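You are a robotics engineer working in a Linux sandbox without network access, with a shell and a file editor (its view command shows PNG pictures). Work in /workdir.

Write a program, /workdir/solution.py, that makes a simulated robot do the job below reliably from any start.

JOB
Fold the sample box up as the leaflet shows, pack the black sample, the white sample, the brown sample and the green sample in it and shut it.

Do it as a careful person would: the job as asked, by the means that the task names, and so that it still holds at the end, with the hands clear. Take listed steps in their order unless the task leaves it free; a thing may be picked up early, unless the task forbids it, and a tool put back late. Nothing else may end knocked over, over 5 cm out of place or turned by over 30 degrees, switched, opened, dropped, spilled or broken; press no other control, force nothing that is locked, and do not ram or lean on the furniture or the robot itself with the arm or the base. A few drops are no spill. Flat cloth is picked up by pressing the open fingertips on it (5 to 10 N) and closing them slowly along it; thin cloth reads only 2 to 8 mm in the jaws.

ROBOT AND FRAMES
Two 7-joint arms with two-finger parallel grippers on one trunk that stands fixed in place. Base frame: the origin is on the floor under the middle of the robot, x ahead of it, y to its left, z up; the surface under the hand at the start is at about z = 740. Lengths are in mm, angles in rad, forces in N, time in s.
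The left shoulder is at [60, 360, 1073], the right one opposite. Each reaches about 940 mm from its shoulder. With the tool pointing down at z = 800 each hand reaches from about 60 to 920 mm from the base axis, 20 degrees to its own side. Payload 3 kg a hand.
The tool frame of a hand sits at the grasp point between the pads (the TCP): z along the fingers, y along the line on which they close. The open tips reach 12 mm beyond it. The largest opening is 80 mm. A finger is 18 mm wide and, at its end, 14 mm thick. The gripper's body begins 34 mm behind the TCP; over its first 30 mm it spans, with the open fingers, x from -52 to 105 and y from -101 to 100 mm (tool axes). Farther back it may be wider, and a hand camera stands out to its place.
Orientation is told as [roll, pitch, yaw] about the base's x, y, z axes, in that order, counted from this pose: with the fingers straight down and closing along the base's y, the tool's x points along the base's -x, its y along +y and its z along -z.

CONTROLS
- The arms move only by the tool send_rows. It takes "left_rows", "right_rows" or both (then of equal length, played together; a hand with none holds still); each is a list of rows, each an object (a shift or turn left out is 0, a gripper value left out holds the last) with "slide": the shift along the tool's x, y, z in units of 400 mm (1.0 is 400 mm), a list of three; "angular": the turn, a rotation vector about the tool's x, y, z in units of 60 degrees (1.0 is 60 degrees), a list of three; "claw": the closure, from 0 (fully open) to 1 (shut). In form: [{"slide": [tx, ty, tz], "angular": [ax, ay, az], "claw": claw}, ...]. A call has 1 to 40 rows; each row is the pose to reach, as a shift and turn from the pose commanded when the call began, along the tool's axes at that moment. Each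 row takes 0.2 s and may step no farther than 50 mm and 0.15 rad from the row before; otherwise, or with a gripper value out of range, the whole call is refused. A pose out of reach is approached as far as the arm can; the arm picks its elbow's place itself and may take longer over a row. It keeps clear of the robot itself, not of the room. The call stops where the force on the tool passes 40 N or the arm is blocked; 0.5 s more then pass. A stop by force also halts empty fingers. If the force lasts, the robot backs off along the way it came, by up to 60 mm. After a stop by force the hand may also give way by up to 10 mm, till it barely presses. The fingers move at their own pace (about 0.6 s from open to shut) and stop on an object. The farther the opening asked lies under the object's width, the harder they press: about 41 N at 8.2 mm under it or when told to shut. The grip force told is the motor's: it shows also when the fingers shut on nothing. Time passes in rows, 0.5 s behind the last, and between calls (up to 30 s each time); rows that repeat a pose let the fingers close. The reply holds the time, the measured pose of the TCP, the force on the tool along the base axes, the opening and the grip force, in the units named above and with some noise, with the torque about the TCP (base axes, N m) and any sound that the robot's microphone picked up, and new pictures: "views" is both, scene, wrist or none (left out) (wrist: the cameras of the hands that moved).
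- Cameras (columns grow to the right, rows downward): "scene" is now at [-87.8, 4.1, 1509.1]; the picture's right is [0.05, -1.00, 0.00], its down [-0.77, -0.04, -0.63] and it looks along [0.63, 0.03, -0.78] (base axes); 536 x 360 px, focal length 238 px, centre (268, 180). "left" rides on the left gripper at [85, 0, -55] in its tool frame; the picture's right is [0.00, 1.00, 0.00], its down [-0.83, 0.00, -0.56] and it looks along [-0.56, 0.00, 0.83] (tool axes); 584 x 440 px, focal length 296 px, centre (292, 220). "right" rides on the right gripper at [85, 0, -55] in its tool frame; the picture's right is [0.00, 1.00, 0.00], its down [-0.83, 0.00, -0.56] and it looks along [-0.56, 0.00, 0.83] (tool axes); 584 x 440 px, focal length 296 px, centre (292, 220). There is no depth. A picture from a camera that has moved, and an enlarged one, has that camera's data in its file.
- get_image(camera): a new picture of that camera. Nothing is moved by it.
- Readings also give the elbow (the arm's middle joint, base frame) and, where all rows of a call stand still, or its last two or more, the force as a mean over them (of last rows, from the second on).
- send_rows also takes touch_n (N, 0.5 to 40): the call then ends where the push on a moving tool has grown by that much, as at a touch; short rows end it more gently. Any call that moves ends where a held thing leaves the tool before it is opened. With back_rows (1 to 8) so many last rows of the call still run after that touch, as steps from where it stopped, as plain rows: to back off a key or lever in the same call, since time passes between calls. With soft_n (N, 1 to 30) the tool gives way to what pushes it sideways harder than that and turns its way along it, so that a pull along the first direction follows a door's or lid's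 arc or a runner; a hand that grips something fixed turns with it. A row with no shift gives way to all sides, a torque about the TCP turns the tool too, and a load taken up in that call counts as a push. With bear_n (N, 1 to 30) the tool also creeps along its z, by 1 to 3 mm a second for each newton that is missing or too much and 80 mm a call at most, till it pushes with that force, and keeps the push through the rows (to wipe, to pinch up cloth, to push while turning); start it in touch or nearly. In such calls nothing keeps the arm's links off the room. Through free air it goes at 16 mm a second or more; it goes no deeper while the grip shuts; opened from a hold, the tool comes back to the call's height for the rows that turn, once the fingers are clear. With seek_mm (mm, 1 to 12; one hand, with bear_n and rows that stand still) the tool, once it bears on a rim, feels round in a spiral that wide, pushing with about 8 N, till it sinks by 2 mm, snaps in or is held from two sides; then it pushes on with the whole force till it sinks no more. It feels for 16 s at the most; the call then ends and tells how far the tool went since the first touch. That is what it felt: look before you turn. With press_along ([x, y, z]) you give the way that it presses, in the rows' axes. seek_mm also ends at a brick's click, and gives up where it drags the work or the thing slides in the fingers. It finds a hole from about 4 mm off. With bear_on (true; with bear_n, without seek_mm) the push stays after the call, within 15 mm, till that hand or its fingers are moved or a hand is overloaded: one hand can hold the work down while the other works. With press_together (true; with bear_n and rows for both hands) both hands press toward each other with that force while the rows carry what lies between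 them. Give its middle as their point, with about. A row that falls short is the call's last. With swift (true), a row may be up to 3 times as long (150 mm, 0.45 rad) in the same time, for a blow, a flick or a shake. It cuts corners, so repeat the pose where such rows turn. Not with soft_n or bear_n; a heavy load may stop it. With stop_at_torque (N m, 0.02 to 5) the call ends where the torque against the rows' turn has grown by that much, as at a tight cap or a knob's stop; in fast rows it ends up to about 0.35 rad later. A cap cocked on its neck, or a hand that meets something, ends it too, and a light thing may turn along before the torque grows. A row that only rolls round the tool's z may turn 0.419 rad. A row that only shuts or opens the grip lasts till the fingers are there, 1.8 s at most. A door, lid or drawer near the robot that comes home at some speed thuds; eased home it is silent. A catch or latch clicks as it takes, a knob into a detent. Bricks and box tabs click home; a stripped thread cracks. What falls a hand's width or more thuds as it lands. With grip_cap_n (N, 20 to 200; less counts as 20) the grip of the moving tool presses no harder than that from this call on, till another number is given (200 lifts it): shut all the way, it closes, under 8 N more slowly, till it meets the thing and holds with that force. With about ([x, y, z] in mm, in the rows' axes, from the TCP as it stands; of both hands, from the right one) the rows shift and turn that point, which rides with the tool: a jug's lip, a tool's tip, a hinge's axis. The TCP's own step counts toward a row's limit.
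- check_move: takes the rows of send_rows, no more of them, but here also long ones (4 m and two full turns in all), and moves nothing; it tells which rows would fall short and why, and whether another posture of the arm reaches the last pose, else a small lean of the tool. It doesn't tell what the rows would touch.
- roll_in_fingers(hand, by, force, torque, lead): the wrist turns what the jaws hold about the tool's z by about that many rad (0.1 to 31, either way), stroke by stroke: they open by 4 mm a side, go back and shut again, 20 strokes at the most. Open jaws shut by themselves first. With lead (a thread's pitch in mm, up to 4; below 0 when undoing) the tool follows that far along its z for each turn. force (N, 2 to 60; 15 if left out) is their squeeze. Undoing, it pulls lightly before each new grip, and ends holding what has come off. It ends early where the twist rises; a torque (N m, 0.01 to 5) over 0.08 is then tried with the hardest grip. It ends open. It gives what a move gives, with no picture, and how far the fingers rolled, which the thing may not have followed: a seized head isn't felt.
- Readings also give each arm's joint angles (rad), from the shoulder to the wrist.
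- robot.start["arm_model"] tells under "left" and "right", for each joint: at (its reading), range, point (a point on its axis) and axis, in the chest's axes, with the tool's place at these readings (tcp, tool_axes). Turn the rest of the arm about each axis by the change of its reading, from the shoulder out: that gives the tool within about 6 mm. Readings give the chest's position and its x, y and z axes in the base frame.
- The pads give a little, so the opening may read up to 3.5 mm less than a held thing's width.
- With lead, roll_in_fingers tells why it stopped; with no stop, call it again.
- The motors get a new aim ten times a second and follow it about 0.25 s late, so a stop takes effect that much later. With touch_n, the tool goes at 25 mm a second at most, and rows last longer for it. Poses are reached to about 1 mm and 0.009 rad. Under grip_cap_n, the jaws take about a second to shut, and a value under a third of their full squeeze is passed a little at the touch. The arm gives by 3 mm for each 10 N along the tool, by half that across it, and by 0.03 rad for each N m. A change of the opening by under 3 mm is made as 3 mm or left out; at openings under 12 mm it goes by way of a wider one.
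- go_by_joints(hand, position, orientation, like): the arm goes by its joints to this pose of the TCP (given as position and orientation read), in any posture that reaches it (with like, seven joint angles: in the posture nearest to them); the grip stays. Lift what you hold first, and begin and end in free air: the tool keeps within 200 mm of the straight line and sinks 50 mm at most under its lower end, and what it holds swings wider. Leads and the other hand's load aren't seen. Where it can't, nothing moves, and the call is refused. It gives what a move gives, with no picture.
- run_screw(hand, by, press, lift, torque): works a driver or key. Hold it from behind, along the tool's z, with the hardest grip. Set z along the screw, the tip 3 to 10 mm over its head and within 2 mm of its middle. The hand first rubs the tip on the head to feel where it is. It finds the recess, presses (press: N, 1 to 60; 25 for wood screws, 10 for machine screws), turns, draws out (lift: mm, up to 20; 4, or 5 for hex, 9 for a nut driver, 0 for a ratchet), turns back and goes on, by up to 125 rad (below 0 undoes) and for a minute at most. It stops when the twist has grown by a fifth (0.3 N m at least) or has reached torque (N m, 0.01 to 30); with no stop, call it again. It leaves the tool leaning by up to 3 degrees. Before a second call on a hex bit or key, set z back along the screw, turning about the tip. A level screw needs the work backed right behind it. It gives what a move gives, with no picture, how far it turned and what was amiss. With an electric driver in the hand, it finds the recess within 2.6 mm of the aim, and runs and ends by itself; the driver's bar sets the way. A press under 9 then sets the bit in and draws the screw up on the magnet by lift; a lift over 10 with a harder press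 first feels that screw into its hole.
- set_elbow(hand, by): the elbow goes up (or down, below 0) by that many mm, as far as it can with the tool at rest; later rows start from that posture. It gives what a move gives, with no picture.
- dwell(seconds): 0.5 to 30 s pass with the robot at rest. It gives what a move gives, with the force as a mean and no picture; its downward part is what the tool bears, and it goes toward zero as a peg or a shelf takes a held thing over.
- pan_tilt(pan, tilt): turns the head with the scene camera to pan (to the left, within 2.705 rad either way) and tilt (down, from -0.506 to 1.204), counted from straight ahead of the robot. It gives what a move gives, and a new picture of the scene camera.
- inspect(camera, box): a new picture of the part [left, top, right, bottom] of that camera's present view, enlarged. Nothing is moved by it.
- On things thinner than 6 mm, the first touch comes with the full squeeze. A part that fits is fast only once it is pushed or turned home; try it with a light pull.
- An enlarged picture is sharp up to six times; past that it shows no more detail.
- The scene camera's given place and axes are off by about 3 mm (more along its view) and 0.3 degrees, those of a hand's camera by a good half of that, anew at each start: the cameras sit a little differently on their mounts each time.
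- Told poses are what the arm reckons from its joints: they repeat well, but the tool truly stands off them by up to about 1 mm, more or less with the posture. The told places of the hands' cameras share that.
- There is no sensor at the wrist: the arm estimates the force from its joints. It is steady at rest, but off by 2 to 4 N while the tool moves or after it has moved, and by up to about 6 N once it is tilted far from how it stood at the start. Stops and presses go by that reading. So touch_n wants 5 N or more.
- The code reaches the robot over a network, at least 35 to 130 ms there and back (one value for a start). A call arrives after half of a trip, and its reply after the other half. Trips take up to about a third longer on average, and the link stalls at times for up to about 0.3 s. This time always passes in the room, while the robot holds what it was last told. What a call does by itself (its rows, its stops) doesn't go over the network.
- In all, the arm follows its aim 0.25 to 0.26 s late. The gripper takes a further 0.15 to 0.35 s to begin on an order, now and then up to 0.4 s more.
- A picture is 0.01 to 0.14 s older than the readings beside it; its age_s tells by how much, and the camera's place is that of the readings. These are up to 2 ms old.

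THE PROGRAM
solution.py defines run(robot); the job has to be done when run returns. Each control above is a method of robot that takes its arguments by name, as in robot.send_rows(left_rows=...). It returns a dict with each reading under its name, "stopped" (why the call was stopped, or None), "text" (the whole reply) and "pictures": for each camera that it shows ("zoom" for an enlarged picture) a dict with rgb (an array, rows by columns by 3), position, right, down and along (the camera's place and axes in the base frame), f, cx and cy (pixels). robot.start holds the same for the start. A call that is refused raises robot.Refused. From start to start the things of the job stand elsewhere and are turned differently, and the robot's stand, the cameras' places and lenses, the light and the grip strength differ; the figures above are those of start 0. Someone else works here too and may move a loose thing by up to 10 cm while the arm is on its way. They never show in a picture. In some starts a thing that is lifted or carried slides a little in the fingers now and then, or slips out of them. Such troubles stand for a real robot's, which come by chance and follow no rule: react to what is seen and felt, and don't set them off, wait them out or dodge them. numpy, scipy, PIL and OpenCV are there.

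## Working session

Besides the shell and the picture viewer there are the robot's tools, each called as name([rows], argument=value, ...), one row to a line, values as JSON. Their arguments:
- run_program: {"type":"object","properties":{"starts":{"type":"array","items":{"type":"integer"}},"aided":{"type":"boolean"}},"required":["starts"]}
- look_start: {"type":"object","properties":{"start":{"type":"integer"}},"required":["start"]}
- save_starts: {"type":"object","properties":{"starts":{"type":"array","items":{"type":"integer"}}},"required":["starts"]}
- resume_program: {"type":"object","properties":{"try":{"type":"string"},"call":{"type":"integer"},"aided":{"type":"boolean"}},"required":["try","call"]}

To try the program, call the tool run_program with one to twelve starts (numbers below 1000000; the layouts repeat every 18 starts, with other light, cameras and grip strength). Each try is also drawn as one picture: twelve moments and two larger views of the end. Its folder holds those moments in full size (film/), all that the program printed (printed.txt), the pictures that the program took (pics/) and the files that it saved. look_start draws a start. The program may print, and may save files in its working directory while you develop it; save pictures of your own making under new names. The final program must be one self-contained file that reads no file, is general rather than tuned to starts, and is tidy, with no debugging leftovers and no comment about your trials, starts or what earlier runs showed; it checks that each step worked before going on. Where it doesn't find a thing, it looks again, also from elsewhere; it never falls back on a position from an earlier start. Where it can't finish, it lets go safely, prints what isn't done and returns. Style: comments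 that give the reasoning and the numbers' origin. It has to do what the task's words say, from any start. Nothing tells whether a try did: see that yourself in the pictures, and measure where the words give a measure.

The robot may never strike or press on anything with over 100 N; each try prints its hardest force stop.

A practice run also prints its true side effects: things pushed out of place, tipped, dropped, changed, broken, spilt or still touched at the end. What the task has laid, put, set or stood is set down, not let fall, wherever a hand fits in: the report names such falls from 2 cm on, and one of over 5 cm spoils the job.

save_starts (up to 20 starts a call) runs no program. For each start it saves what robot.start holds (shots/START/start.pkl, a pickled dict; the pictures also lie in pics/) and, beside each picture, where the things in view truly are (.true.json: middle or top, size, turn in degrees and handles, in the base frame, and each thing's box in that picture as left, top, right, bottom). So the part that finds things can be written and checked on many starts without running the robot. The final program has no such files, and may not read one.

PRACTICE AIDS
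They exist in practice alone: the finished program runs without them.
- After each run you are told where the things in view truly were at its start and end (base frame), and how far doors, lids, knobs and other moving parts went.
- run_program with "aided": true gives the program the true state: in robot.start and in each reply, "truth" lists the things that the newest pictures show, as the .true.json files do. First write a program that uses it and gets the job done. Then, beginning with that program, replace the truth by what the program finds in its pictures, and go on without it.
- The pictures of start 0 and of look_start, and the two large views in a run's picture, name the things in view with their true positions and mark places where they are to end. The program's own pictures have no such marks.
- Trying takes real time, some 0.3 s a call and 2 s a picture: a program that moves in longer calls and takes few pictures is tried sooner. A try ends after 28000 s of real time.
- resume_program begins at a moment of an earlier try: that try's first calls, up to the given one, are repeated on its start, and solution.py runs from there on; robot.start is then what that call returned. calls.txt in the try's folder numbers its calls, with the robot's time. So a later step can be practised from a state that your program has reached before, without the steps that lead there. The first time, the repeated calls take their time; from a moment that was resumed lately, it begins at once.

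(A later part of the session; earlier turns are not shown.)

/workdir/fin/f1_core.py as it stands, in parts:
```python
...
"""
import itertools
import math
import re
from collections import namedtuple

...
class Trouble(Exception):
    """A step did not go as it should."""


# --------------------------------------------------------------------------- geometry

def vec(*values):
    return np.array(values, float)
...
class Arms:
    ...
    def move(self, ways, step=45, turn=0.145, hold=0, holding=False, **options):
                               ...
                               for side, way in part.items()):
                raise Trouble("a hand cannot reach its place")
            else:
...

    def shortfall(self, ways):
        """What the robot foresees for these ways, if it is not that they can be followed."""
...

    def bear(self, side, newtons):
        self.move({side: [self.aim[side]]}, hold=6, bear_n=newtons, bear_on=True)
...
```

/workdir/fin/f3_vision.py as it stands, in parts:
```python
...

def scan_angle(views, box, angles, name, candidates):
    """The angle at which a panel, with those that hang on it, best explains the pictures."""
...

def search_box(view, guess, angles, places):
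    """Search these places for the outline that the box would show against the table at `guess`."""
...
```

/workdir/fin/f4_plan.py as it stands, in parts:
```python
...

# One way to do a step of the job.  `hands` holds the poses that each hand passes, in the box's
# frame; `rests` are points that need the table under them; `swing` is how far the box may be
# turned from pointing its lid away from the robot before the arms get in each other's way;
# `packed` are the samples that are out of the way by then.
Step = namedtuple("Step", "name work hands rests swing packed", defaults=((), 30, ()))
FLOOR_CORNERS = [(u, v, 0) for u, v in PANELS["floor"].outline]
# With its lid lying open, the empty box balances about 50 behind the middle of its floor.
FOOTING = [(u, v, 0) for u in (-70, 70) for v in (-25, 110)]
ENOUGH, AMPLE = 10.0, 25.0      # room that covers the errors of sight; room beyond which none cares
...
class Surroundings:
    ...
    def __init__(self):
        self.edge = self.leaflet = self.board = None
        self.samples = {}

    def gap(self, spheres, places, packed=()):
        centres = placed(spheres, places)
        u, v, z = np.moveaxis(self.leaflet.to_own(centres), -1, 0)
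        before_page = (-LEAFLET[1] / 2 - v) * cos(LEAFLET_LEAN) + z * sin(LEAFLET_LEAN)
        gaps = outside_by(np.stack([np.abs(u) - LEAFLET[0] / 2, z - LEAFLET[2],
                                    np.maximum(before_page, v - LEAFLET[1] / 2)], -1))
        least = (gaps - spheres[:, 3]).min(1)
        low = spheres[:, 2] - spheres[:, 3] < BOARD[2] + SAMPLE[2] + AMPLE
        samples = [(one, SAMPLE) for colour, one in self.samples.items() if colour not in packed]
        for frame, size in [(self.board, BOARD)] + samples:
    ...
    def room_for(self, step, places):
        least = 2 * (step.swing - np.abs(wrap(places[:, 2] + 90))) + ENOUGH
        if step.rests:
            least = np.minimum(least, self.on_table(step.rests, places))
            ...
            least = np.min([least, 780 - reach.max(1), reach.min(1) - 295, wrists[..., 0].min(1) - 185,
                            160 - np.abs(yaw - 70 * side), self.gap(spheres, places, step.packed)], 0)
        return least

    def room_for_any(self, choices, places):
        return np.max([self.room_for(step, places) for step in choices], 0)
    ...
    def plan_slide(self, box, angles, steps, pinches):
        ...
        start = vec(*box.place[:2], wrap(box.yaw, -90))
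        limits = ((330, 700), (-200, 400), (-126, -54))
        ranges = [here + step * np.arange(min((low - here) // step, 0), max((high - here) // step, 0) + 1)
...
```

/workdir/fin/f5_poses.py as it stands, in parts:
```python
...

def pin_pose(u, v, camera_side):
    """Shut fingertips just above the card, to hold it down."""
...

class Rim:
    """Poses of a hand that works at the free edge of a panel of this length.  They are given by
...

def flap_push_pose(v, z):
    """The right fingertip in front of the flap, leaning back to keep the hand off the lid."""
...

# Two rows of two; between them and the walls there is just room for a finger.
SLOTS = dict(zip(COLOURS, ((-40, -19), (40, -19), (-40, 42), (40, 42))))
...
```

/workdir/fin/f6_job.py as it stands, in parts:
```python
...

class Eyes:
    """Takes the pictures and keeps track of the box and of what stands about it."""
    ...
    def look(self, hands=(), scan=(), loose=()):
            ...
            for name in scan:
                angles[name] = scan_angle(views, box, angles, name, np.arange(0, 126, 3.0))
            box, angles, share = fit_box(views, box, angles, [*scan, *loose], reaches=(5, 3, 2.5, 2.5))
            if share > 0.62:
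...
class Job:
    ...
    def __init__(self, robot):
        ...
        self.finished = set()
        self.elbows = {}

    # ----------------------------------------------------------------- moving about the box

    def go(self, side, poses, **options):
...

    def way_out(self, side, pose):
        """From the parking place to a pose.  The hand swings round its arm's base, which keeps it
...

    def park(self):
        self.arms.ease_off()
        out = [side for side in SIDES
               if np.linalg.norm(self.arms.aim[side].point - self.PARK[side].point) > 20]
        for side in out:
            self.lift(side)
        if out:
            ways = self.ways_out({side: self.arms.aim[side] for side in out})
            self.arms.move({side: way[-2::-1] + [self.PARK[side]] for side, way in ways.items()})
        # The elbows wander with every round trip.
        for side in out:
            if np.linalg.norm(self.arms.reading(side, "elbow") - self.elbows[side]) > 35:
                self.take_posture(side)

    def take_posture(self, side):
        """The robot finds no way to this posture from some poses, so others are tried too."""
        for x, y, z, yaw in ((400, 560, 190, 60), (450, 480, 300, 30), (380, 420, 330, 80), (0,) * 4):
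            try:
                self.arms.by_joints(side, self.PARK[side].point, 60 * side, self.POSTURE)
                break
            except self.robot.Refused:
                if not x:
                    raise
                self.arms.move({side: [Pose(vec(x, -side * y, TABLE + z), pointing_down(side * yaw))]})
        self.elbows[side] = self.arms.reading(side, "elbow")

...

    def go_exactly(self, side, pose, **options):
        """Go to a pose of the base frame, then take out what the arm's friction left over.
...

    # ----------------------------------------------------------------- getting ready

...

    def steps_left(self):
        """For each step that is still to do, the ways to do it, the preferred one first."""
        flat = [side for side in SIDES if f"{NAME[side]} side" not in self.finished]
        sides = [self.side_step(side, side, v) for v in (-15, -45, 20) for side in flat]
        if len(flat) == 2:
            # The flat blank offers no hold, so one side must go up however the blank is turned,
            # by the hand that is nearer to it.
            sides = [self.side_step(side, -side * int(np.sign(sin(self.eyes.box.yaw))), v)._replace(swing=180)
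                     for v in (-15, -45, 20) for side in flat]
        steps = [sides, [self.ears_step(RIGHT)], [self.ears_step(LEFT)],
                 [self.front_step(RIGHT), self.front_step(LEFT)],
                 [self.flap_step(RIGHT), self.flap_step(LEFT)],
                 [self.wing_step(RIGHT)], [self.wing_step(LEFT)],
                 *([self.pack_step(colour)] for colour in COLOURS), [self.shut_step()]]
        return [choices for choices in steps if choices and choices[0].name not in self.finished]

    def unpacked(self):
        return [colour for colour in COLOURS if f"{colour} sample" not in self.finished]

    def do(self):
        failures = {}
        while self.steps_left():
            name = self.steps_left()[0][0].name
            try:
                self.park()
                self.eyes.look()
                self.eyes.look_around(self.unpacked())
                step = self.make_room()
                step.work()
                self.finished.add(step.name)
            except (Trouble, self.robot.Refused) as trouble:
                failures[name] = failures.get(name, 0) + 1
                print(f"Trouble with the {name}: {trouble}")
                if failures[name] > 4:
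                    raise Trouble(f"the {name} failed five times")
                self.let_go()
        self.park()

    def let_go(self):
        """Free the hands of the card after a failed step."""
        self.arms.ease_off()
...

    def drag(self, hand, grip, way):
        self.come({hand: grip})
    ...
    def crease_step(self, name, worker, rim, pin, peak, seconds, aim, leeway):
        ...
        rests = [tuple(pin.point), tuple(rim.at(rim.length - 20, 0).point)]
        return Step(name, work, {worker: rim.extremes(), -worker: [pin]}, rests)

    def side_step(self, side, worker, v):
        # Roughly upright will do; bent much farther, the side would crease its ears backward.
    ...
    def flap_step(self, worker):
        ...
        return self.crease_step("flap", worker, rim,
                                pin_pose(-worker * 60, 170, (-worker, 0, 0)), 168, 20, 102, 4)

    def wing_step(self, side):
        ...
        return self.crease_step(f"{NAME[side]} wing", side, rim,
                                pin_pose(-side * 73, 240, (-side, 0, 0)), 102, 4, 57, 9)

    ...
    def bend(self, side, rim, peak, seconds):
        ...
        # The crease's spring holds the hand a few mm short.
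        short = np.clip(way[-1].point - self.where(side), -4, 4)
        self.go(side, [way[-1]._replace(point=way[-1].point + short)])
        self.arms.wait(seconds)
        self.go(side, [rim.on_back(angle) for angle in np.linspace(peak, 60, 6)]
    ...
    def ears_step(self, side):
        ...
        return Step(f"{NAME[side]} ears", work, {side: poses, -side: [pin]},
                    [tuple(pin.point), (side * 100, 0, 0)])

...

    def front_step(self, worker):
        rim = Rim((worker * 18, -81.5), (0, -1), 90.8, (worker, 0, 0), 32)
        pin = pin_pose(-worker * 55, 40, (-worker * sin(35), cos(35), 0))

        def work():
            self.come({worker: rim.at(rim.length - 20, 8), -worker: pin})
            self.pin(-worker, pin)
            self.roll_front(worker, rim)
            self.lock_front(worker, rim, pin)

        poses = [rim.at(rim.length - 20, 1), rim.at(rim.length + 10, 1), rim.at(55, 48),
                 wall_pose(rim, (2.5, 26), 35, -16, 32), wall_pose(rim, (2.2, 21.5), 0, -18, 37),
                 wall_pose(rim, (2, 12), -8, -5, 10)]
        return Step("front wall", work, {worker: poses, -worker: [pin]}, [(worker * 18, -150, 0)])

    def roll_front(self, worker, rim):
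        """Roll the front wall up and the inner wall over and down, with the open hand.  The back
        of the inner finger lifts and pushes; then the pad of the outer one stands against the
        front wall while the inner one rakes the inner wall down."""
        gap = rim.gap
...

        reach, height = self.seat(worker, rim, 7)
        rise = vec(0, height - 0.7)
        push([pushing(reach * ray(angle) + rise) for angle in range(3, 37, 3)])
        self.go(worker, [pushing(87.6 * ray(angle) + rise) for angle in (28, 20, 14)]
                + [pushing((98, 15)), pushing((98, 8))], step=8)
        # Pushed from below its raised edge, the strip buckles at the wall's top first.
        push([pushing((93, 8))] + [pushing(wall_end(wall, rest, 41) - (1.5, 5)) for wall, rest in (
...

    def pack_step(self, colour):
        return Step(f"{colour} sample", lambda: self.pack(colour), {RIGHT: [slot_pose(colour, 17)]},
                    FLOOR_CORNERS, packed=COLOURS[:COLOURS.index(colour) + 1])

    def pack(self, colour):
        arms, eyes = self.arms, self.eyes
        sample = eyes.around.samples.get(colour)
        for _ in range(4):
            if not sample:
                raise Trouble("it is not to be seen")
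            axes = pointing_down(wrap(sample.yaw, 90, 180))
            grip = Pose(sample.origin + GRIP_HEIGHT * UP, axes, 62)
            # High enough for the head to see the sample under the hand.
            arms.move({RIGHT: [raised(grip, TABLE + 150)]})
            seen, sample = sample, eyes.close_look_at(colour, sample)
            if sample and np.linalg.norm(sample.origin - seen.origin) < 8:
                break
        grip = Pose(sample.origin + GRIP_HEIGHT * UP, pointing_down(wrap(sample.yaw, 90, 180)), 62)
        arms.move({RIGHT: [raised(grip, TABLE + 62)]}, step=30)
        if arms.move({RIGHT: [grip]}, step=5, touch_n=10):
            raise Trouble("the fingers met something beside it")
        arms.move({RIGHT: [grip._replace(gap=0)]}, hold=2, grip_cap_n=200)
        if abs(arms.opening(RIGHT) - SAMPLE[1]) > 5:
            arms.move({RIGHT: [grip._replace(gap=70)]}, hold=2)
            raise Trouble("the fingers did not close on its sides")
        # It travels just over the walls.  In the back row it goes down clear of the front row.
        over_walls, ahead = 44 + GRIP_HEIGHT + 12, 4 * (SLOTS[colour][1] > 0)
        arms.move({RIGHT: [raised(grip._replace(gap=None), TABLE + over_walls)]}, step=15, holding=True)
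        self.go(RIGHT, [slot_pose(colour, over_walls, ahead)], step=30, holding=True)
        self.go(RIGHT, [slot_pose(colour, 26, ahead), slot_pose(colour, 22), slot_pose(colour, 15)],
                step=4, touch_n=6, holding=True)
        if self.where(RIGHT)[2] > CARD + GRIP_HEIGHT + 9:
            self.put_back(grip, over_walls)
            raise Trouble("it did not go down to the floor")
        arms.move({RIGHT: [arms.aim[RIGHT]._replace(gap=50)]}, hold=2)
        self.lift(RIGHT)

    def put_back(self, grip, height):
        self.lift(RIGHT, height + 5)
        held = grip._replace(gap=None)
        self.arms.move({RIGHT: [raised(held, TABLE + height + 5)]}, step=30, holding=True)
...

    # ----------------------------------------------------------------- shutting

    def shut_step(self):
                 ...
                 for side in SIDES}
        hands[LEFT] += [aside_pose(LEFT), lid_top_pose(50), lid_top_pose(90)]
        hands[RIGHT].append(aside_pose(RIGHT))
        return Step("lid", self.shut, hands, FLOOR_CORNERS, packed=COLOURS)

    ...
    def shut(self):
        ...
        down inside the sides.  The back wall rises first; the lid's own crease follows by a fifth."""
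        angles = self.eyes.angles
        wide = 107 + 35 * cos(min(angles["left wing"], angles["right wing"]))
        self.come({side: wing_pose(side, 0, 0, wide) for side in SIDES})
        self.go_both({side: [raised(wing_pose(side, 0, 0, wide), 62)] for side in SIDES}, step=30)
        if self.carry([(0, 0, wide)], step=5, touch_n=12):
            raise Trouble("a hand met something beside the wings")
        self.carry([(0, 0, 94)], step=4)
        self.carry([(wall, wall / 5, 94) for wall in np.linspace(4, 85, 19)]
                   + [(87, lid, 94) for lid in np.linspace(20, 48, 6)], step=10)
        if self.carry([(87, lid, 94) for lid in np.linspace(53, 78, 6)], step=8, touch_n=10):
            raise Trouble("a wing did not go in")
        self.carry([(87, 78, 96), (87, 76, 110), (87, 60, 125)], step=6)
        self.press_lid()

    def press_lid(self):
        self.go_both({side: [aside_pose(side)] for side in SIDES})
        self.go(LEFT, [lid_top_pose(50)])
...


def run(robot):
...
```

```bash
cd /workdir/fin; mkdir -p old; cp f*.py old/; python3 - <<'EOF'
import re
def sub(f,a,b,n=1):
    s=open(f).read(); assert s.count(a)>=1,(f,a); 
    if n==1: assert s.count(a)==1,(f,a,s.count(a))
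    open(f,'w').write(s.replace(a,b))
def between(f,a,b,new):
    s=open(f).read(); i=s.index(a); j=s.index(b,i); open(f,'w').write(s[:i]+new+s[j:])

# ---- core
sub('f1_core.py','''    """A step did not go as it should."""
''','''    """A step did not go as it should."""


class OutOfReach(Trouble):
    """An arm was stopped by its joints' ends, the robot's body or the other arm."""
''')
sub('f1_core.py','raise Trouble("a hand cannot reach its place")','raise OutOfReach("a hand cannot reach its place")')
between('f1_core.py','    def shortfall(self, ways):','    def bear(','''    def can_follow(self, ways):
        rows = {f"{NAME[side]}_rows": [self.row(side, pose) for pose in way]
                for side, way in ways.items()}
        return "fall short" not in self.robot.check_move(**rows)["text"]

    def lag(self, side):
        """By how much friction or a load keeps the hand off its aim; to be added to the next."""
        return np.clip(self.aim[side].point - self.pose(side).point, -4, 4)

''')
sub('f1_core.py','import itertools\n','import contextlib\nimport itertools\n')
sub('f1_core.py','from collections import namedtuple','from collections import Counter, namedtuple')

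# ---- vision
between('f3_vision.py','def scan_angle(','def search_box(','''def scan_angle(views, box, angles, name, panels):
    """The angle of a panel at which the edges of these panels best explain the pictures."""
    candidates = np.arange(0, 126, 3.0)
    votes = [edge_votes(views, box, {**angles, name: angle}, panels) for angle in candidates]
    scores = np.array([found - 0.5 * expected for found, expected in votes])
    return float(candidates[np.argmax(np.convolve(scores, (1, 2, 1), "same"))])


''')

# ---- plan
between('f4_plan.py','# One way to do a step','FLOOR_CORNERS','''# One way to do a step of the job.  `hands` holds the poses that each hand passes, in the box's
# frame; `rests` are points that need the table under them; `bends` are the panels that it moves;
# `yaws` are the turns of the box (at -90 its lid points away from the robot) between which the
# arms keep out of each other's way; `packed` are the samples that are off the board by then.
Step = namedtuple("Step", "name work hands rests bends yaws packed",
                  defaults=((), (), (-120, -60), ()))
ANY_YAW = (-400, 400)
''')
sub('f4_plan.py','''        self.samples = {}

''','''        self.samples = {}
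        self.awkward = []

    def strike_off(self, step, box):
        """The arms cannot do this step with the box there, so only if nothing else is left."""
        self.awkward.append((step.name, list(step.hands), box.place))

''')
sub('f4_plan.py','''        least = 2 * (step.swing - np.abs(wrap(places[:, 2] + 90))) + ENOUGH
''','''        turn = wrap(places[:, 2], -90)
        least = 2 * np.minimum(turn - step.yaws[0], step.yaws[1] - turn) + ENOUGH
        for name, hands, place in self.awkward:
            if (name, hands) == (step.name, list(step.hands)):
                apart = np.hypot(np.hypot(*(places - place).T[:2]), 3 * wrap(turn - place[2]))
                least = np.minimum(least, apart / 2 - SLIP)
''')

# ---- poses
between('f5_poses.py','def pin_pose(','class Rim','''def pin_pose(u, v, camera_side, lean=0):
    """Shut fingertips just above the card, to hold it down.  Where no wall is in the way the hand
    leans to its camera's side, which takes its wrist away from that of the other arm."""
    fingers = -sin(lean) * vec(*camera_side) - cos(lean) * UP
    return Pose(vec(u, v, TIP + 8), tool_axes(camera_side, fingers), 0)


''')
s=open('f5_poses.py').read(); i=s.index('# Two rows of two')
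open('f5_poses.py','w').write(s[:i]+'''# Two rows of two, with room for a finger before the front row and between the rows.  Each sample
# is held a little off its middle, so that in the back row the far finger passes between the ears.
SLOTS = dict(zip(COLOURS, ((-41, -20), (41, -20), (-41, 48), (41, 48))))
OFF_MIDDLE = 5.0
GRIP_HEIGHT = 14.5      # of the TCP over a sample's foot: the tips stay 2.5 above what it lies on
CARRY = 44 + 12 + GRIP_HEIGHT       # a sample travels low, 12 over the walls


def grip_pose(colour, sample, gap):
    """The hand across a sample, in the base frame."""
    axes = pointing_down(wrap(sample.yaw, 90, 180))
    aside = OFF_MIDDLE * np.sign(SLOTS[colour][0]) * axes[:, 0]
    return Pose(sample.origin + GRIP_HEIGHT * UP - aside, axes, gap)


def slot_pose(colour, height):
    u, v = SLOTS[colour]
    return Pose(vec(u - OFF_MIDDLE * np.sign(u), v, height), tool_axes((1, 0, 0)))
''')

# ---- job
J='f6_job.py'
sub(J,'''                angles[name] = scan_angle(views, box, angles, name, np.arange(0, 126, 3.0))
''','''                family = [name, *(child for child in children(name) if child not in scan)]
                angles[name] = scan_angle(views, box, angles, name, family)
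''')
sub(J,'''        self.elbows = {}

''','''        self.elbows = {}
        self.busy_with = None

''')
between(J,'    def park(self):','    def take_posture','''    def park(self):
        self.arms.ease_off()
        try:
            self.withdraw(SIDES)
        except Trouble:
            # One arm may be in the other's way: whichever can leave goes first.
            for side in SIDES:
                with contextlib.suppress(Trouble):
                    self.withdraw([side])
            self.withdraw(SIDES)

    def withdraw(self, sides):
        out = [side for side in sides
               if np.linalg.norm(self.arms.aim[side].point - self.PARK[side].point) > 20]
        for side in out:
            self.lift(side)
        if out:
            ways = self.ways_out({side: self.arms.aim[side] for side in out})
            self.arms.move({side: way[-2::-1] + [self.PARK[side]] for side, way in ways.items()})
        # The elbows wander with every round trip.
        for side in out:
            if np.linalg.norm(self.arms.reading(side, "elbow") - self.elbows[side]) > 35:
                self.take_posture(side)

''')
between(J,'    def go_exactly(','    # ----------------------------------------------------------------- getting ready','')
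between(J,'    def steps_left(self):','    def side_step(' if False else '    def drag(','''    def steps_left(self):
        """For each step that is still to do, the ways to do it, the preferred one first."""
        flat = [side for side in SIDES if f"{NAME[side]} side" not in self.finished]
        sides = [self.side_step(side, side, v) for v in (-15, -45, 20) for side in flat]
        if len(flat) == 2:
            # The flat blank offers no hold, so one side must go up however the blank is turned,
            # by the hand that is nearer to it.
            nearer = -1 if sin(self.eyes.box.yaw) > 0 else 1
            sides = [self.side_step(side, nearer * side, v)._replace(yaws=ANY_YAW)
                     for v in (-15, -45, 20) for side in flat]
        steps = [sides, [self.ears_step(RIGHT)], [self.ears_step(LEFT)],
                 [self.front_step(RIGHT), self.front_step(LEFT)],
                 [self.flap_step(RIGHT), self.flap_step(LEFT)],
                 [self.wing_step(RIGHT)], [self.wing_step(LEFT)],
                 *([self.pack_step(colour)] for colour in COLOURS), [self.shut_step()]]
        return [choices for choices in steps if choices and choices[0].name not in self.finished]

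    def unpacked(self):
        return [colour for colour in COLOURS if f"{colour} sample" not in self.finished]

    def do(self):
        failures = Counter()
        while self.steps_left():
            name = self.steps_left()[0][0].name
            try:
                self.park()
                # A step that broke off has left its panels at some angle.
                self.eyes.look(scan=self.busy_with.bends if self.busy_with else ())
                self.eyes.look_around(self.unpacked())
                self.busy_with = self.make_room()
                self.busy_with.work()
                self.finished.add(self.busy_with.name)
                self.busy_with = None
            except (Trouble, self.robot.Refused) as trouble:
                failures[name] += 1
                print(f"Trouble with the {name}: {trouble}")
                if failures[name] > 4:
                    raise Trouble(f"the {name} failed five times") from trouble
                if isinstance(trouble, OutOfReach) and self.busy_with:
                    self.eyes.around.strike_off(self.busy_with, self.eyes.box)
                self.let_go()
        self.park()

    def let_go(self):
        """Free the hands after a step that broke off."""
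        with contextlib.suppress(Trouble):
            self.arms.ease_off()
        for side in SIDES:
            with contextlib.suppress(Trouble):
                if self.holds_sample(side):
                    self.set_down(side, self.arms.aim[side], TABLE + GRIP_HEIGHT - 3, 62)
                elif 1 < self.arms.opening(side) < 25:
                    self.arms.move({side: [self.arms.aim[side]._replace(gap=30)]}, hold=2)

    # ----------------------------------------------------------------- sliding the box

    def make_room(self):
        """Slide the box until the next step has room, and return that step."""
        eyes = self.eyes
        for wanted in (ENOUGH, ENOUGH, ENOUGH - SLIP, 0, -np.inf):
            steps = self.steps_left()
            if len(self.unpacked()) < len(COLOURS):
                wanted = min(wanted, -SLIP)
            step, room = self.vet(steps, eyes.box)
            if room >= wanted or not self.slide(steps):
                break
            self.park()
            eyes.look(loose=self.standing_sides())
        if self.room_at(step, eyes.box) < -ENOUGH:
            raise Trouble("there is no room for the hands")
        return step

    def room_at(self, step, box):
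        return self.eyes.around.room_for(step, box.place[None])[0]

    def vet(self, steps, box):
        """The best way to do the next step with the box there, and the room that it has.  A full
        box is heavy to slide by one wall, so it is only packed where it can be shut too."""
        best = []
        for choices in steps if steps[0][0].packed else steps[:1]:
            for _ in range(len(choices) + 1):
                step = max(choices, key=lambda one: min(self.room_at(one, box), AMPLE))
                if self.room_at(step, box) <= -SLIP or self.arms_manage(step, box):
                    break
                self.eyes.around.strike_off(step, box)
            best.append(step)
        return best[0], min(self.room_at(step, box) for step in best)

    def arms_manage(self, step, box):
        """Ask the robot if the parked arms can do a step there, even with each 4 mm closer."""
        hands = {side: [box.pose(pose) for pose in poses] for side, poses in step.hands.items()}
        if len(hands) == 2:
            across = (hands[RIGHT][-1].point - hands[LEFT][-1].point) * (1, 1, 0)
            across *= 4 / np.linalg.norm(across)
            hands = {side: [pose._replace(point=pose.point - side * across) for pose in poses]
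                     for side, poses in hands.items()}
        ways = self.ways_out({side: raised(poses[0], TABLE + HOVER) for side, poses in hands.items()})
        return self.arms.can_follow(in_step({side: ways[side] + hands[side] for side in hands}))

    def standing_sides(self):
        return [f"{NAME[side]} side" for side in SIDES if self.eyes.angles[f"{NAME[side]} side"] > 60]

    def slide(self, steps):
        """Pinch a standing side and slide the box to a better place, if there is one."""
        eyes, pinches = self.eyes, []
        for own, side, v in itertools.product((1, -1), SIDES, (10, -35)):
            wall = f"{NAME[side]} side"
            if wall in self.standing_sides():
                u = 101.3 + 30 * math.tan(math.radians(90 - eyes.angles[wall]))
                grip = Pose(vec(side * u, v, 32), tool_axes((0, -1, 0)), 30)
                pinches.append(Step(wall, None, {own * side: [grip]}, yaws=ANY_YAW))
        pinches = [pinch for pinch in pinches if self.room_at(pinch, eyes.box) > SLIP]
        for _ in range(5):
            plan = pinches and eyes.around.plan_slide(eyes.box, eyes.angles, steps, pinches)
            if not plan:
                return False
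            (pinch, way), struck = plan, len(eyes.around.awkward)
            self.vet(steps, Frame(*way[-1]))
            if len(eyes.around.awkward) == struck:
                break
        self.busy_with = pinch
        (hand, (grip,)), = pinch.hands.items()
        self.drag(hand, grip, way)
        return True

''')
sub(J,'{worker: rim.extremes(), -worker: [pin]}, rests)','{worker: rim.extremes(), -worker: [pin]}, rests, [name])')
sub(J,'pin_pose(-worker * 60, 170, (-worker, 0, 0))','pin_pose(-worker * 60, 170, (-worker, 0, 0), 14)')
sub(J,'pin_pose(-side * 73, 240, (-side, 0, 0))','pin_pose(-side * 73, 240, (-side, 0, 0), 8)')
sub(J,'''        short = np.clip(way[-1].point - self.where(side), -4, 4)
        self.go(side, [way[-1]._replace(point=way[-1].point + short)])
''','''        self.go(side, [way[-1]._replace(point=way[-1].point + self.lag(side))])
''')
sub(J,'''    def way_out(self''','''    def lag(self, side):
        return self.arms.lag(side) @ self.eyes.box.axes

    def way_out(self''')
sub(J,'[tuple(pin.point), (side * 100, 0, 0)])','[tuple(pin.point), (side * 100, 0, 0)], [wall, *ears.values()])')
between(J,'    def front_step(','    def roll_front(','''    def front_step(self, worker):
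        # The fingers stay between the two tabs, which begin at 38.
        rim = Rim((worker * 24, -81.5), (0, -1), 90.8, (worker, 0, 0), 32)
        pin = pin_pose(-worker * 55, 40, (-worker * sin(35), cos(35), 0), 7)

        def work():
            self.come({worker: rim.at(rim.length + 7, 8), -worker: pin})
            self.pin(-worker, pin)
            self.roll_front(worker, rim)
            self.lock_front(worker, rim, pin)

        poses = [rim.at(rim.length + 10, 1), rim.at(rim.length - 20, 1), rim.at(55, 48),
                 wall_pose(rim, (2.5, 26), 35, -16, 32), wall_pose(rim, (2.2, 21.5), 0, -18, 37),
                 wall_pose(rim, (2, 12), -8, -5, 10)]
        # The pinning arm passes the working one only with the box turned toward it.
        return Step("front wall", work, {worker: poses, -worker: [pin]}, [(worker * 24, -150, 0)],
                    ["front wall", "wall top"], (-94, -60) if worker == RIGHT else (-120, -86))

''')
sub(J,'''        reach, height = self.seat(worker, rim, 7)
        rise = vec(0, height - 0.7)
        push([pushing(reach * ray(angle) + rise) for angle in range(3, 37, 3)])
        self.go(worker, [pushing(87.6 * ray(angle) + rise) for angle in (28, 20, 14)]
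                + [pushing((98, 15)), pushing((98, 8))], step=8)
''','''        angles = self.eyes.angles
        if wall_end(angles["front wall"], angles["wall top"] + angles["inner wall"], 41)[1] > 13:
            self.lower(worker, pushing((98, 8)))
        else:
            reach, height = self.seat(worker, rim, 7)
            rise = vec(0, height - 0.7)
            push([pushing(reach * ray(angle) + rise) for angle in range(3, 37, 3)])
            self.go(worker, [pushing(87.6 * ray(angle) + rise) for angle in (28, 20, 14)]
                    + [pushing((98, 15)), pushing((98, 8))], step=8)
''')
between(J,'    def pack_step(','    # ----------------------------------------------------------------- shutting','''    def pack_step(self, colour):
        return Step(f"{colour} sample", lambda: self.pack(colour), {RIGHT: [slot_pose(colour, 17)]},
                    FLOOR_CORNERS, packed=COLOURS[:COLOURS.index(colour) + 1])

    def holds_sample(self, side):
        squeeze = self.arms.reading(side, "finger_force")
        return abs(self.arms.opening(side) - SAMPLE[1]) < 5 and squeeze > 8

    def pack(self, colour):
        grip = self.pick_up(colour)
        try:
            self.put_in(colour)
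        except Trouble:
            if self.holds_sample(RIGHT):
                self.lift(RIGHT, CARRY)
                self.arms.move({RIGHT: [raised(grip, TABLE + CARRY)]}, step=30, holding=True)
                self.set_down(RIGHT, grip, grip.point[2] - 3, 62)
            raise

    def pick_up(self, colour):
        arms, sample = self.arms, self.eyes.around.samples.get(colour)
        for _ in range(4):
            if not sample:
                raise Trouble("it is not to be seen")
            # High enough for the head to see the sample under the hand.
            arms.move({RIGHT: [raised(grip_pose(colour, sample, 62), TABLE + 150)]})
            seen, sample = sample, self.eyes.close_look_at(colour, sample)
            if sample and np.linalg.norm(sample.origin - seen.origin) < 8:
                break
        else:
            raise Trouble("it does not lie still")
        grip = grip_pose(colour, sample, 62)
        arms.move({RIGHT: [raised(grip, TABLE + 62)]}, step=30)
        if arms.move({RIGHT: [grip]}, step=5, touch_n=10):
            raise Trouble("the fingers met something beside it")
        arms.move({RIGHT: [grip._replace(gap=0)]}, hold=2, grip_cap_n=200)
        if not self.holds_sample(RIGHT):
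            arms.move({RIGHT: [grip._replace(gap=70)]}, hold=2)
            raise Trouble("the fingers did not close on its sides")
        return grip._replace(gap=None)

    def put_in(self, colour):
        arms, eyes = self.arms, self.eyes
        arms.move({RIGHT: [raised(arms.aim[RIGHT], TABLE + CARRY)]}, step=15, holding=True)
        for _ in range(3):
            box = eyes.box
            self.go(RIGHT, [slot_pose(colour, CARRY)], step=30, holding=True)
            eyes.look()
            if eyes.box.distance(box) < 10:
                break
        # Down to just over the other samples, and on with the arm's lag taken out.
        if self.go(RIGHT, [slot_pose(colour, CARRY - 6), slot_pose(colour, 42)], step=5, touch_n=6,
                   holding=True) or not self.holds_sample(RIGHT):
            raise Trouble("it did not go down between the walls")
        slot = slot_pose(colour, 38)
        slot = eyes.box.pose(slot._replace(point=slot.point + self.lag(RIGHT) * (1, 1, 0)))
        floor = TABLE + CARD + GRIP_HEIGHT
        arms.move({RIGHT: [slot, slot._replace(point=vec(*slot.point[:2], floor - 4))]}, step=4,
                  touch_n=6, holding=True)
        if arms.pose(RIGHT).point[2] > floor + 11 or not self.holds_sample(RIGHT):
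            raise Trouble("it did not go down to the floor")
        self.finished.add(f"{colour} sample")
        arms.move({RIGHT: [arms.aim[RIGHT]._replace(gap=SAMPLE[1] + 4.5)]}, hold=2)

    def set_down(self, side, pose, lowest, gap):
        """Lower what the hand holds under this pose until it rests, and open the fingers."""
        down = Pose(vec(*pose.point[:2], lowest), pose.axes)
        self.arms.move({side: [down]}, step=4, touch_n=6, holding=True)
        self.arms.move({side: [self.arms.aim[side]._replace(gap=gap)]}, hold=2)

''')
sub(J,'''FLOOR_CORNERS, packed=COLOURS)''','''FLOOR_CORNERS, ["back wall", "lid"], packed=COLOURS)''')
sub(J,'''        self.press_lid()

''','''        self.press_lid()
        self.check_lid()

''')
sub(J,'''        self.lift(LEFT, 130)
''','''        self.lift(LEFT, 130)

    def check_lid(self):
        """Look from the side whether the lid has stayed down."""
        self.eyes.angles.update({"back wall": 90, "lid": 90, "left wing": 90, "right wing": 90})
        self.go(LEFT, [Pose(vec(-150, -30, 130), tool_axes((-1, 0, 0)))])
        self.arms.wait(5)
        self.eyes.look(hands=[LEFT], scan=["lid"], loose=["back wall"])
        if self.eyes.angles["back wall"] + self.eyes.angles["lid"] < 174:
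            raise Trouble("it does not stay shut")
''')
sub('tail.py',"job.room_here([st])","job.room_at(st,E.box)")
sub('tail.py',"    dr=job.drag\n","""    so=E.around.strike_off
    def so2(st,b): L('STRIKE #%d'%P.n,st.name,[NAME[h] for h in st.hands],f0(b.place)); so(st,b)
    E.around.strike_off=so2
    dr=job.drag
""")
sub('lg.sh','STEP|DRAG','STEP|DRAG|STRIKE')
EOF
grep -n "room_here\|swing\|shortfall\|try_out" f*.py t4.py t6.py mock.py tail.py; cat t6.py; cat mock.py | head -80; ./mk.py; python3 -m pyflakes ../solution.py 2>&1 | head
```

```text
f3_vision.py:61:def places_around(place, reach, step, swing, turn):
f3_vision.py:62:    return place + grid(span(reach, step), span(reach, step), span(swing, turn))
f3_vision.py:80:    for width, reach, step, swing, turn in ((14, 30, 6, 8, 2), (8, 8, 2, 2, 0.5)):
f3_vision.py:82:                                  places_around(place, reach, step, swing, turn))
f3_vision.py:308:        for width, reach, step, swing, turn in ((14, 20, 4, 45, 9), (8, 6, 2, 8, 2), (4, 2, 0.5, 3, 1)):
f3_vision.py:316:                                      places_around(place, reach, step, swing, turn))
f6_job.py:147:        """From the parking place to a pose.  The hand swings round its arm's base, which keeps it
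f6_job.py:148:        off the robot's body, and then goes outward; it swings farther first if that takes it past
t6.py:12:        r=job.room_here([st])
exec(open('/workdir/fin/t4.py').read().split("if __name__")[0])
LAY['11']['leaflet']=[900,540,-80]
for n in map(int,sys.argv[1:]):
    job=setup(n); E=job.eyes; notes=[]; job.park=lambda:None; E.look=lambda **k:None; t=time.time()
    def drag(hand,grip,way):
        notes.append('%s: %s@%.0f,%.0f ->%s n%d r%.0f'%(job.steps_left()[0][0].name,NAME[hand][0],*grip.point[:2],np.round(way[-1]).astype(int),len(way),E.around.room_for_blank(E.angles,way).min())); E.box=Frame(*way[-1])
    job.drag=drag
    while job.steps_left():
        E.around.samples={c:v for c,v in E.around.samples.items() if c in job.unpacked()}
        try: st=job.make_room()
        except Trouble as e: notes.append('STOP'); break
        r=job.room_here([st])
        if r<ENOUGH: notes.append('[%s %.0f]'%(st.name,r))
        job.finished.add(st.name)
        if st.name=='flap' or 'side' in st.name: notes.append(st.name[0]+'='+NAME[list(st.hands)[0]][0]+'%.0f'%list(st.hands.values())[0][0].point[1])
        for k,a in {'left side':{'left side':85},'right side':{'right side':85},'left ears':{'left front ear':90,'left back ear':90},'right ears':{'right front ear':90,'right back ear':90},'front wall':{'front wall':90,'wall top':80,'inner wall':99},'flap':{'flap':102},'left wing':{'left wing':57},'right wing':{'right wing':57}}.items():
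            if k==st.name: E.angles.update(a)
    print(n,LAY[str(n)]['box'],'; '.join(notes),'%.0fs'%(time.time()-t),flush=True)
# offline logic test: kinematics only, eyes replaced by the truth
import sys,pickle,importlib.util
sys.path.insert(0,'/workdir/dev')
import arm as K
exec(open('/workdir/fin/off.py').read())
LAY=json.load(open('/workdir/fin/layouts.json'))
if LAY['11']['leaflet'][0]<600: LAY['11']['leaflet']=[870,490,-80]
class Mock:
    class Refused(Exception): pass
    def __init__(s,n):
        s.start=pickle.load(open('/workdir/shots/%d/start.pkl'%n,'rb'))
        s.q={h:np.array(s.start[h+'_joint angles']) for h in('left','right')}
        s.p={h:(vec(*s.start[h+'_position']),Rotation.from_euler('xyz',s.start[h+'_orientation']).as_matrix()@FINGERS_DOWN) for h in s.q}
        s.g={'left':80,'right':80}; s.t=0; s.n=0; s.log=[]; s.tag='ready'; s.leaf=Frame(*LAY[str(n)]['leaflet']); s.text=''
    def rd(s):
        d={'stopped':None,'text':s.text,'t':s.t}
        for h in s.q:
            d[h+'_position']=s.p[h][0]; d[h+'_orientation']=Rotation.from_matrix(s.p[h][1]@FINGERS_DOWN).as_euler('xyz'); d[h+'_ft_force']=[0,0,0]
            d[h+'_gripper_width']=45 if s.g[h]==0 and 'sample' in s.tag else s.g[h]; d[h+'_joint angles']=s.q[h]; d[h+'_elbow']=K.fk(h,s.q[h])[2][3]
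        return d
    def leafgap(s,h):
        S=K.spheres(h,s.q[h]); u,v,z=s.leaf.to_own(S[:,:3]).T
        bp=(-LEAFLET[1]/2-v)*cos(27)+z*sin(27)
        return (outside_by(np.stack([abs(u)-210,z-265,np.maximum(bp,v-96)],-1))-S[:,3]).min()
    def send_rows(s,left_rows=None,right_rows=None,**kw):
        W={h:r for h,r in(('left',left_rows),('right',right_rows)) if r}; P0=dict(s.p); s.n+=1
        s.text='heard: click, click' if kw.get('grip_cap_n')==200 and s.tag=='front wall' else ''
        for i in range(len(next(iter(W.values())))):
            err=0
            for h in W:
                r=W[h][i]; p,R=P0[h]
                s.p[h]=(p+R@vec(*r['slide'])*400,R@Rotation.from_rotvec(vec(*r['angular'])*np.pi/3).as_matrix())
                s.q[h],e=K.ik(h,*s.p[h],s.q[h],12); err=max(err,e)
                if 'claw' in r: s.g[h]=80*(1-r['claw'])
            lim,jl=min((min(s.q[h][j]-K.AM[h]['range'][j][0],K.AM[h]['range'][j][1]-s.q[h][j]),h[0]+str(j+1)) for h in W for j in range(7))
            s.t+=.2; s.log.append((s.tag,s.n,*K.clear(s.q['left'],s.q['right']),err,lim,jl,min(s.leafgap(h) for h in W)))
        s.t+=.6
        return s.rd()
    def go_by_joints(s,hand,position,orientation,like=None):
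        p=vec(*position); R=Rotation.from_euler('xyz',orientation).as_matrix()@FINGERS_DOWN
        s.q[hand],e=K.ik(hand,p,R,like); s.p[hand]=(p,R); s.t+=3
        return s.rd()
    def dwell(s,seconds): s.t+=seconds; return s.rd()
    def report(s):
        out=[]
        for tg in dict.fromkeys(l[0] for l in s.log):
            L=[l for l in s.log if l[0]==tg]; m=min(L,key=lambda l:l[2]); e=max(l[4] for l in L); lim=min(l[5:7] for l in L); lf=min(L,key=lambda l:l[7])
            w=(' ARM%.0f(%d,%d)@%d'%(m[2],*m[3],m[1]) if m[2]<15 else '')+(' REACH%.0f'%(e*300) if e>0.005 else '')+(' LIM%.2f%s'%lim if lim[0]<0.08 else '')+(' LEAF%.0f@%d'%(lf[7],lf[1]) if lf[7]<15 else '')
            if w: out.append(tg+':'+w)
        return 't=%.0f '%s.t+' | '.join(out)
def trial(n):
    L=LAY[str(n)]; r=Mock(n); job=Job(r); E=job.eyes; notes=[]
    def look(hands=(),scan=(),loose=()): return []
    def find_blank(): E.box=Frame(*L['box']); E.around.edge=Frame(L['edge'],100,0)
    def look_around(colours):
        S=np.array(L['samples'],float); d=S[3]-S[0]
        E.around.leaflet=Frame(*L['leaflet']); E.around.board=Frame(*S[:,:2].mean(0),np.degrees(np.arctan2(d[1],d[0]))-90)
        E.around.samples={c:Frame(*q,12) for c,q in zip(COLOURS,S) if c in colours}
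    E.look=look; E.find_blank=find_blank; E.look_around=look_around; E.turn_head=lambda *a:None; E.from_hand=lambda s:None
    E.close_look_at=lambda c,near:near
    for k in ('check_packed','check_shut'): setattr(job,k,lambda *a:None)
    globals()['fit_box']=lambda views,box,angles,*a,**k:(box,angles,1)
    def seat(side,rim,newtons):
        job.lower(side,rim.at(rim.length-20,7)); job.go(side,[rim.at(rim.length+10,7),rim.at(rim.length,1)]); return rim.length-2.5,1.2
    job.seat=seat
    mr,dr=job.make_room,job.drag
    def make_room():
        r.tag='slide'; t=time.time(); st=mr(); r.tag=st.name
        room=E.around.room_for(st,E.box.place[None])[0]
        if room<ENOUGH: notes.append('[%s room %.0f]'%(st.name,room))
        if time.time()-t>8: notes.append('(%.0fs)'%(time.time()-t))
        return st
    def drag(hand,grip,way):
        notes.append('before %s: %s@%.0f,%.0f ->%s'%(job.steps_left()[0][0].name,NAME[hand][0],*grip.point[:2],np.round(way[-1]).astype(int))); dr(hand,grip,way)
    job.make_room,job.drag=make_room,drag
    try: job.get_ready(); job.do()
    except Trouble as t: notes.append('STOP '+str(t))
    print(n,L['box'],'; '.join(notes),'\n      ',r.report(),flush=True)
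for a in sys.argv[1:]: trial(int(a))
1895 lines
python3.13: No module named pyflakes
```

```bash
cd /workdir/fin; python3 - <<'EOF'
s=open('f6_job.py').read()
s=s.replace('''        self.go(LEFT, [Pose(vec(-150, -30, 130), tool_axes((-1, 0, 0)))])
''','''        self.go(LEFT, [LID_VIEW])
''').replace("lid_top_pose(50), lid_top_pose(90)]","lid_top_pose(50), lid_top_pose(90), LID_VIEW]")
open('f6_job.py','w').write(s)
s=open('f5_poses.py').read()
s=s.replace('''def flap_push_pose(''','''LID_VIEW = Pose(vec(-140, -30, 130), tool_axes((-1, 0, 0)), 0)


def flap_push_pose(''')
open('f5_poses.py','w').write(s)
s=open('t6.py').read().replace("job.room_here([st])","job.room_at(st,E.box)").replace("job.drag=drag","job.drag=drag; job.arms_manage=lambda *a:True").replace("[900,540,-80]","[850,582,-91]").replace("st.name=='flap' or","st.name in('flap','front wall') or")
open('t6.py','w').write(s)
EOF
./mk.py; nproc; (python3 t6.py 0 1 2 3 4 & python3 t6.py 5 6 7 8 & python3 t6.py 9 10 11 12 & python3 t6.py 13 14 15 16 17; wait) 2>&1 | sort -n
```

```text
1898 lines
2
0 [507.0, 115.0, 32.0] l=r-15; right side: r@-104,10 ->[ 517   95 -100] n32 r6; r=r-45; f=l-212; flap: l@-104,10 ->[ 397  155 -106] n16 r9; f=r336; black sample: l@-104,10 ->[447  25 -88] n16 r14 18s
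1 [475.0, 21.0, -78.0] l=l-15; r=r-15; f=r-212; flap: l@-104,10 ->[ 435  -19 -102] n8 r5; f=r336 6s
2 [479.0, 182.0, -101.0] l=l-15; r=r-15; left ears: l@-104,10 ->[439  42 -77] n17 r14; f=r-212; f=l336 5s
3 [504.0, 85.0, -96.0] l=l-15; right side: l@-104,10 ->[ 484   75 -108] n5 r13; r=r-45; f=l-212; flap: l@-104,10 ->[404  75 -90] n11 r13; f=l336 10s
4 [528.0, 37.0, -85.0] l=l-15; r=r-15; left ears: l@-104,10 ->[458 -63 -73] n13 r15; f=r-212; f=l336 3s
5 [479.0, 236.0, -106.0] l=l-15; r=r-15; left ears: l@-104,10 ->[ 539  166 -106] n10 r32; f=l-212; flap: l@-104,10 ->[ 449 -204  -82] n65 r10; f=r336 10s
6 [568.0, 156.0, -97.0] l=l-15; r=r-15; f=l-212; flap: l@-104,10 ->[438 156 -97] n16 r14; f=l336; black sample: l@-104,10 ->[508  56 -85] n13 r14 9s
7 [602.0, 211.0, -92.0] r=r-45; l=l-15; right ears: l@-104,10 ->[562 211 -98] n7 r38; f=l-212; flap: l@-104,10 ->[ 442  261 -104] n15 r13; f=l336; black sample: l@-104,10 ->[502 161 -86] n13 r13; white sample: l@-104,10 ->[ 512  171 -104] n7 r5 21s
8 [525.0, 168.0, -84.0] l=l-15; right side: l@-104,10 ->[495 198 -90] n6 r7; r=r-45; f=r-212; flap: l@-104,10 ->[405 228 -96] n12 r31; f=l336; black sample: l@-104,10 ->[425 138 -84] n12 r30 7s
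9 [544.0, 128.0, -74.0] l=l-15; right side: l@-104,10 ->[494 138 -86] n8 r2; r=r-15; f=r-212; flap: l@-104,10 ->[444  88 -80] n8 r29; f=l336; black sample: l@-104,10 ->[ 524  108 -104] n11 r26 15s
10 [567.0, 161.0, -87.0] l=l-15; r=r-45; f=r-212; flap: l@-104,10 ->[457 171 -93] n14 r16; f=l336 5s
11 [594.0, 144.0, -67.0] l=l-15; right side: l@-104,10 ->[584 164 -97] n8 r6; r=r-45; f=l-212; flap: l@-104,10 ->[454 194 -97] n16 r36; f=l336 11s
12 [401.0, -12.0, -84.0] l=l-15; r=r-45; front wall: l@-104,10 ->[ 471   58 -114] n10 r15; f=l-212; f=r336; left wing: l@-104,10 ->[371 -42 -84] n13 r34 10s
13 [498.0, 56.0, -88.0] l=l-15; r=r20; f=r-212; flap: l@-104,10 ->[408  36 -82] n12 r40; f=l336 5s
14 [504.0, 33.0, -96.0] l=l-15; r=r-15; front wall: l@-104,10 ->[ 494   53 -114] n6 r19; f=l-212; f=r336; right wing: l@-104,10 ->[ 494   53 -102] n5 r19 11s
15 [459.0, 91.0, -112.0] l=l-15; r=r-15; front wall: l@-104,10 ->[439  21 -70] n10 r13; f=r-212; f=l336 6s
16 [426.0, 20.0, -92.0] l=l-15; r=r-45; f=l-212; flap: l@-104,10 ->[386  20 -92] n7 r44; f=r336 5s
17 [443.0, 110.0, -98.0] l=l-15; r=r-15; left ears: l@-104,10 ->[463  50 -80] n9 r26; f=r-212; f=l336; right wing: l@-104,10 ->[433  30 -68] n6 r29; black sample: l@-104,10 ->[433  20 -74] n4 r10 13s
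```

```bash
cd /workdir/fin; cat > ed.py <<'EOF'
def sub(f,a,b,n=1):
    s=open(f).read(); assert s.count(a)>=1,(f,a)
    if n==1: assert s.count(a)==1,(f,a,s.count(a))
    open(f,'w').write(s.replace(a,b))
def between(f,a,b,new):
    s=open(f).read(); i=s.index(a); j=s.index(b,i); open(f,'w').write(s[:i]+new+s[j:])
C,M,V,P,O,J='f1_core.py f2_model.py f3_vision.py f4_plan.py f5_poses.py f6_job.py'.split()
EOF
python3 - <<'EOF'
from ed import *
between(P,'# One way to do a step','ANY_YAW','''# One way to do a step of the job.  `hands` holds the poses that each hand passes, in the box's
# frame; `rests` are points that need the table under them; `bends` are the panels that it moves;
# `yaws` are the turns of the box (at -90 its lid points away from the robot) between which the
# arms keep out of each other's way; `then` is a later step that must have room at the same place.
Step = namedtuple("Step", "name work hands rests bends yaws then",
                  defaults=((), (), (-120, -60), None))
''')
sub(P,'def gap(self, spheres, places, packed=()):','def gap(self, spheres, places, bare_board=False):')
sub(P,"samples = [(one, SAMPLE) for colour, one in self.samples.items() if colour not in packed]","samples = [] if bare_board else [(one, SAMPLE) for one in self.samples.values()]")
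sub(P,'''                            160 - np.abs(yaw - 70 * side), self.gap(spheres, places, step.packed)], 0)
        return least
''','''                            160 - np.abs(yaw - 70 * side),
                            self.gap(spheres, places, bare_board=step.name == "lid")], 0)
        return np.minimum(least, self.room_for(step.then, places)) if step.then else least
''')
sub(P,'(-200, 400)','(-100, 400)')
sub(J,'''*([self.pack_step(colour)] for colour in COLOURS), [self.shut_step()]]''','''[self.pack_step(colour) for colour in self.unpacked()[:1]], [self.shut_step()]]''')
sub(J,'''            step, room = self.vet(steps, eyes.box)
            if room >= wanted or not self.slide(steps):''','''            step = self.vet(steps[0], eyes.box)
            if self.room_at(step, eyes.box) >= wanted or not self.slide(steps):''')
between(J,'    def vet(','    def arms_manage','''    def vet(self, choices, box):
        """The best way to do a step with the box there."""
        while True:
            step = max(choices, key=lambda one: min(self.room_at(one, box), AMPLE))
            if self.room_at(step, box) <= -SLIP or all(self.arms_manage(part, box)
                                                       for part in (step, step.then) if part):
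                return step
            self.eyes.around.strike_off(step, box)

''')
sub(J,'self.vet(steps, Frame(*way[-1]))','self.vet(steps[0], Frame(*way[-1]))')
between(J,'    def pack_step(','    def holds_sample','''    def pack_step(self, colour):
        # A full box is heavy to slide by one wall, so it is only packed where it can be shut too.
        return Step(f"{colour} sample", lambda: self.pack(colour),
                    {RIGHT: [slot_pose(other, 17) for other in COLOURS]}, then=self.shut_step())

''')
sub(J,', ["back wall", "lid"], packed=COLOURS)',', ["back wall", "lid"])')
sub(J,'''        left = [choices[0].name for choices in job.steps_left()] if job.finished else ["everything"]
''','''        left = [name for name in ALL_STEPS if name not in job.finished]
''')
sub(J,'''class Eyes:''','''ALL_STEPS = ("left side", "right side", "right ears", "left ears", "front wall", "flap",
             "right wing", "left wing", *(f"{colour} sample" for colour in COLOURS), "lid")


class Eyes:''')
EOF
./mk.py; (python3 t6.py 0 5 6 9 12 & python3 t6.py 7 8 11 17; wait) 2>&1 | sort -n
```

```text
1900 lines
0 [507.0, 115.0, 32.0] l=r-15; right side: r@-104,10 ->[ 517   95 -100] n32 r6; r=r-45; f=l-212; flap: l@-104,10 ->[ 397  155 -106] n16 r9; f=r336; black sample: l@-104,10 ->[447  25 -88] n16 r14 8s
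5 [479.0, 236.0, -106.0] l=l-15; r=r-15; left ears: l@-104,10 ->[ 539  166 -106] n10 r32; f=l-212; flap: l@-104,10 ->[399 166 -82] n17 r20; f=l336; black sample: l@-104,10 ->[ 429  216 -112] n9 r19 6s
6 [568.0, 156.0, -97.0] l=l-15; r=r-15; f=l-212; flap: l@-104,10 ->[438 156 -97] n16 r14; f=l336; black sample: l@-104,10 ->[508  56 -85] n13 r14 4s
7 [602.0, 211.0, -92.0] r=r-45; l=l-15; right ears: l@-104,10 ->[562 211 -98] n7 r38; f=l-212; flap: l@-104,10 ->[ 442  261 -104] n15 r13; f=l336; black sample: l@-104,10 ->[512 171 -98] n12 r5 6s
8 [525.0, 168.0, -84.0] l=l-15; right side: l@-104,10 ->[495 198 -90] n6 r7; r=r-45; f=r-212; flap: l@-104,10 ->[ 385  248 -102] n14 r32; f=l336; black sample: l@-104,10 ->[425 138 -84] n14 r30 6s
9 [544.0, 128.0, -74.0] l=l-15; right side: l@-104,10 ->[494 138 -86] n8 r2; r=r-15; f=r-212; flap: l@-104,10 ->[354 178 -98] n17 r25; f=l336; black sample: l@-104,10 ->[ 524  108 -104] n20 r25 6s
11 [594.0, 144.0, -67.0] l=l-15; right side: l@-104,10 ->[584 164 -97] n8 r6; r=r-45; f=l-212; flap: l@-104,10 ->[454 194 -97] n16 r36; f=l336 4s
12 [401.0, -12.0, -84.0] l=l-15; r=r-45; front wall: l@-104,10 ->[ 471   58 -114] n10 r15; f=l-212; f=r336; left wing: l@-104,10 ->[371 -42 -84] n13 r34 4s
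17 [443.0, 110.0, -98.0] l=l-15; r=r-15; left ears: l@-104,10 ->[463  50 -80] n9 r26; f=r-212; f=l336; right wing: l@-104,10 ->[433  30 -68] n6 r29; black sample: l@-104,10 ->[433  20 -74] n4 r10 6s
```

```bash
cd /workdir/fin; sed -i 's/if self.room_at(step, box) <= -SLIP or all(self.arms_manage(part, box)/if self.room_at(step, box) < 1 - SLIP or all(self.arms_manage(part, box)/; s/^\( *\)for part in (step, step.then) if part):/\1  for part in (step, step.then) if part):/' f6_job.py; ./mk.py
```

```text
1900 lines
```

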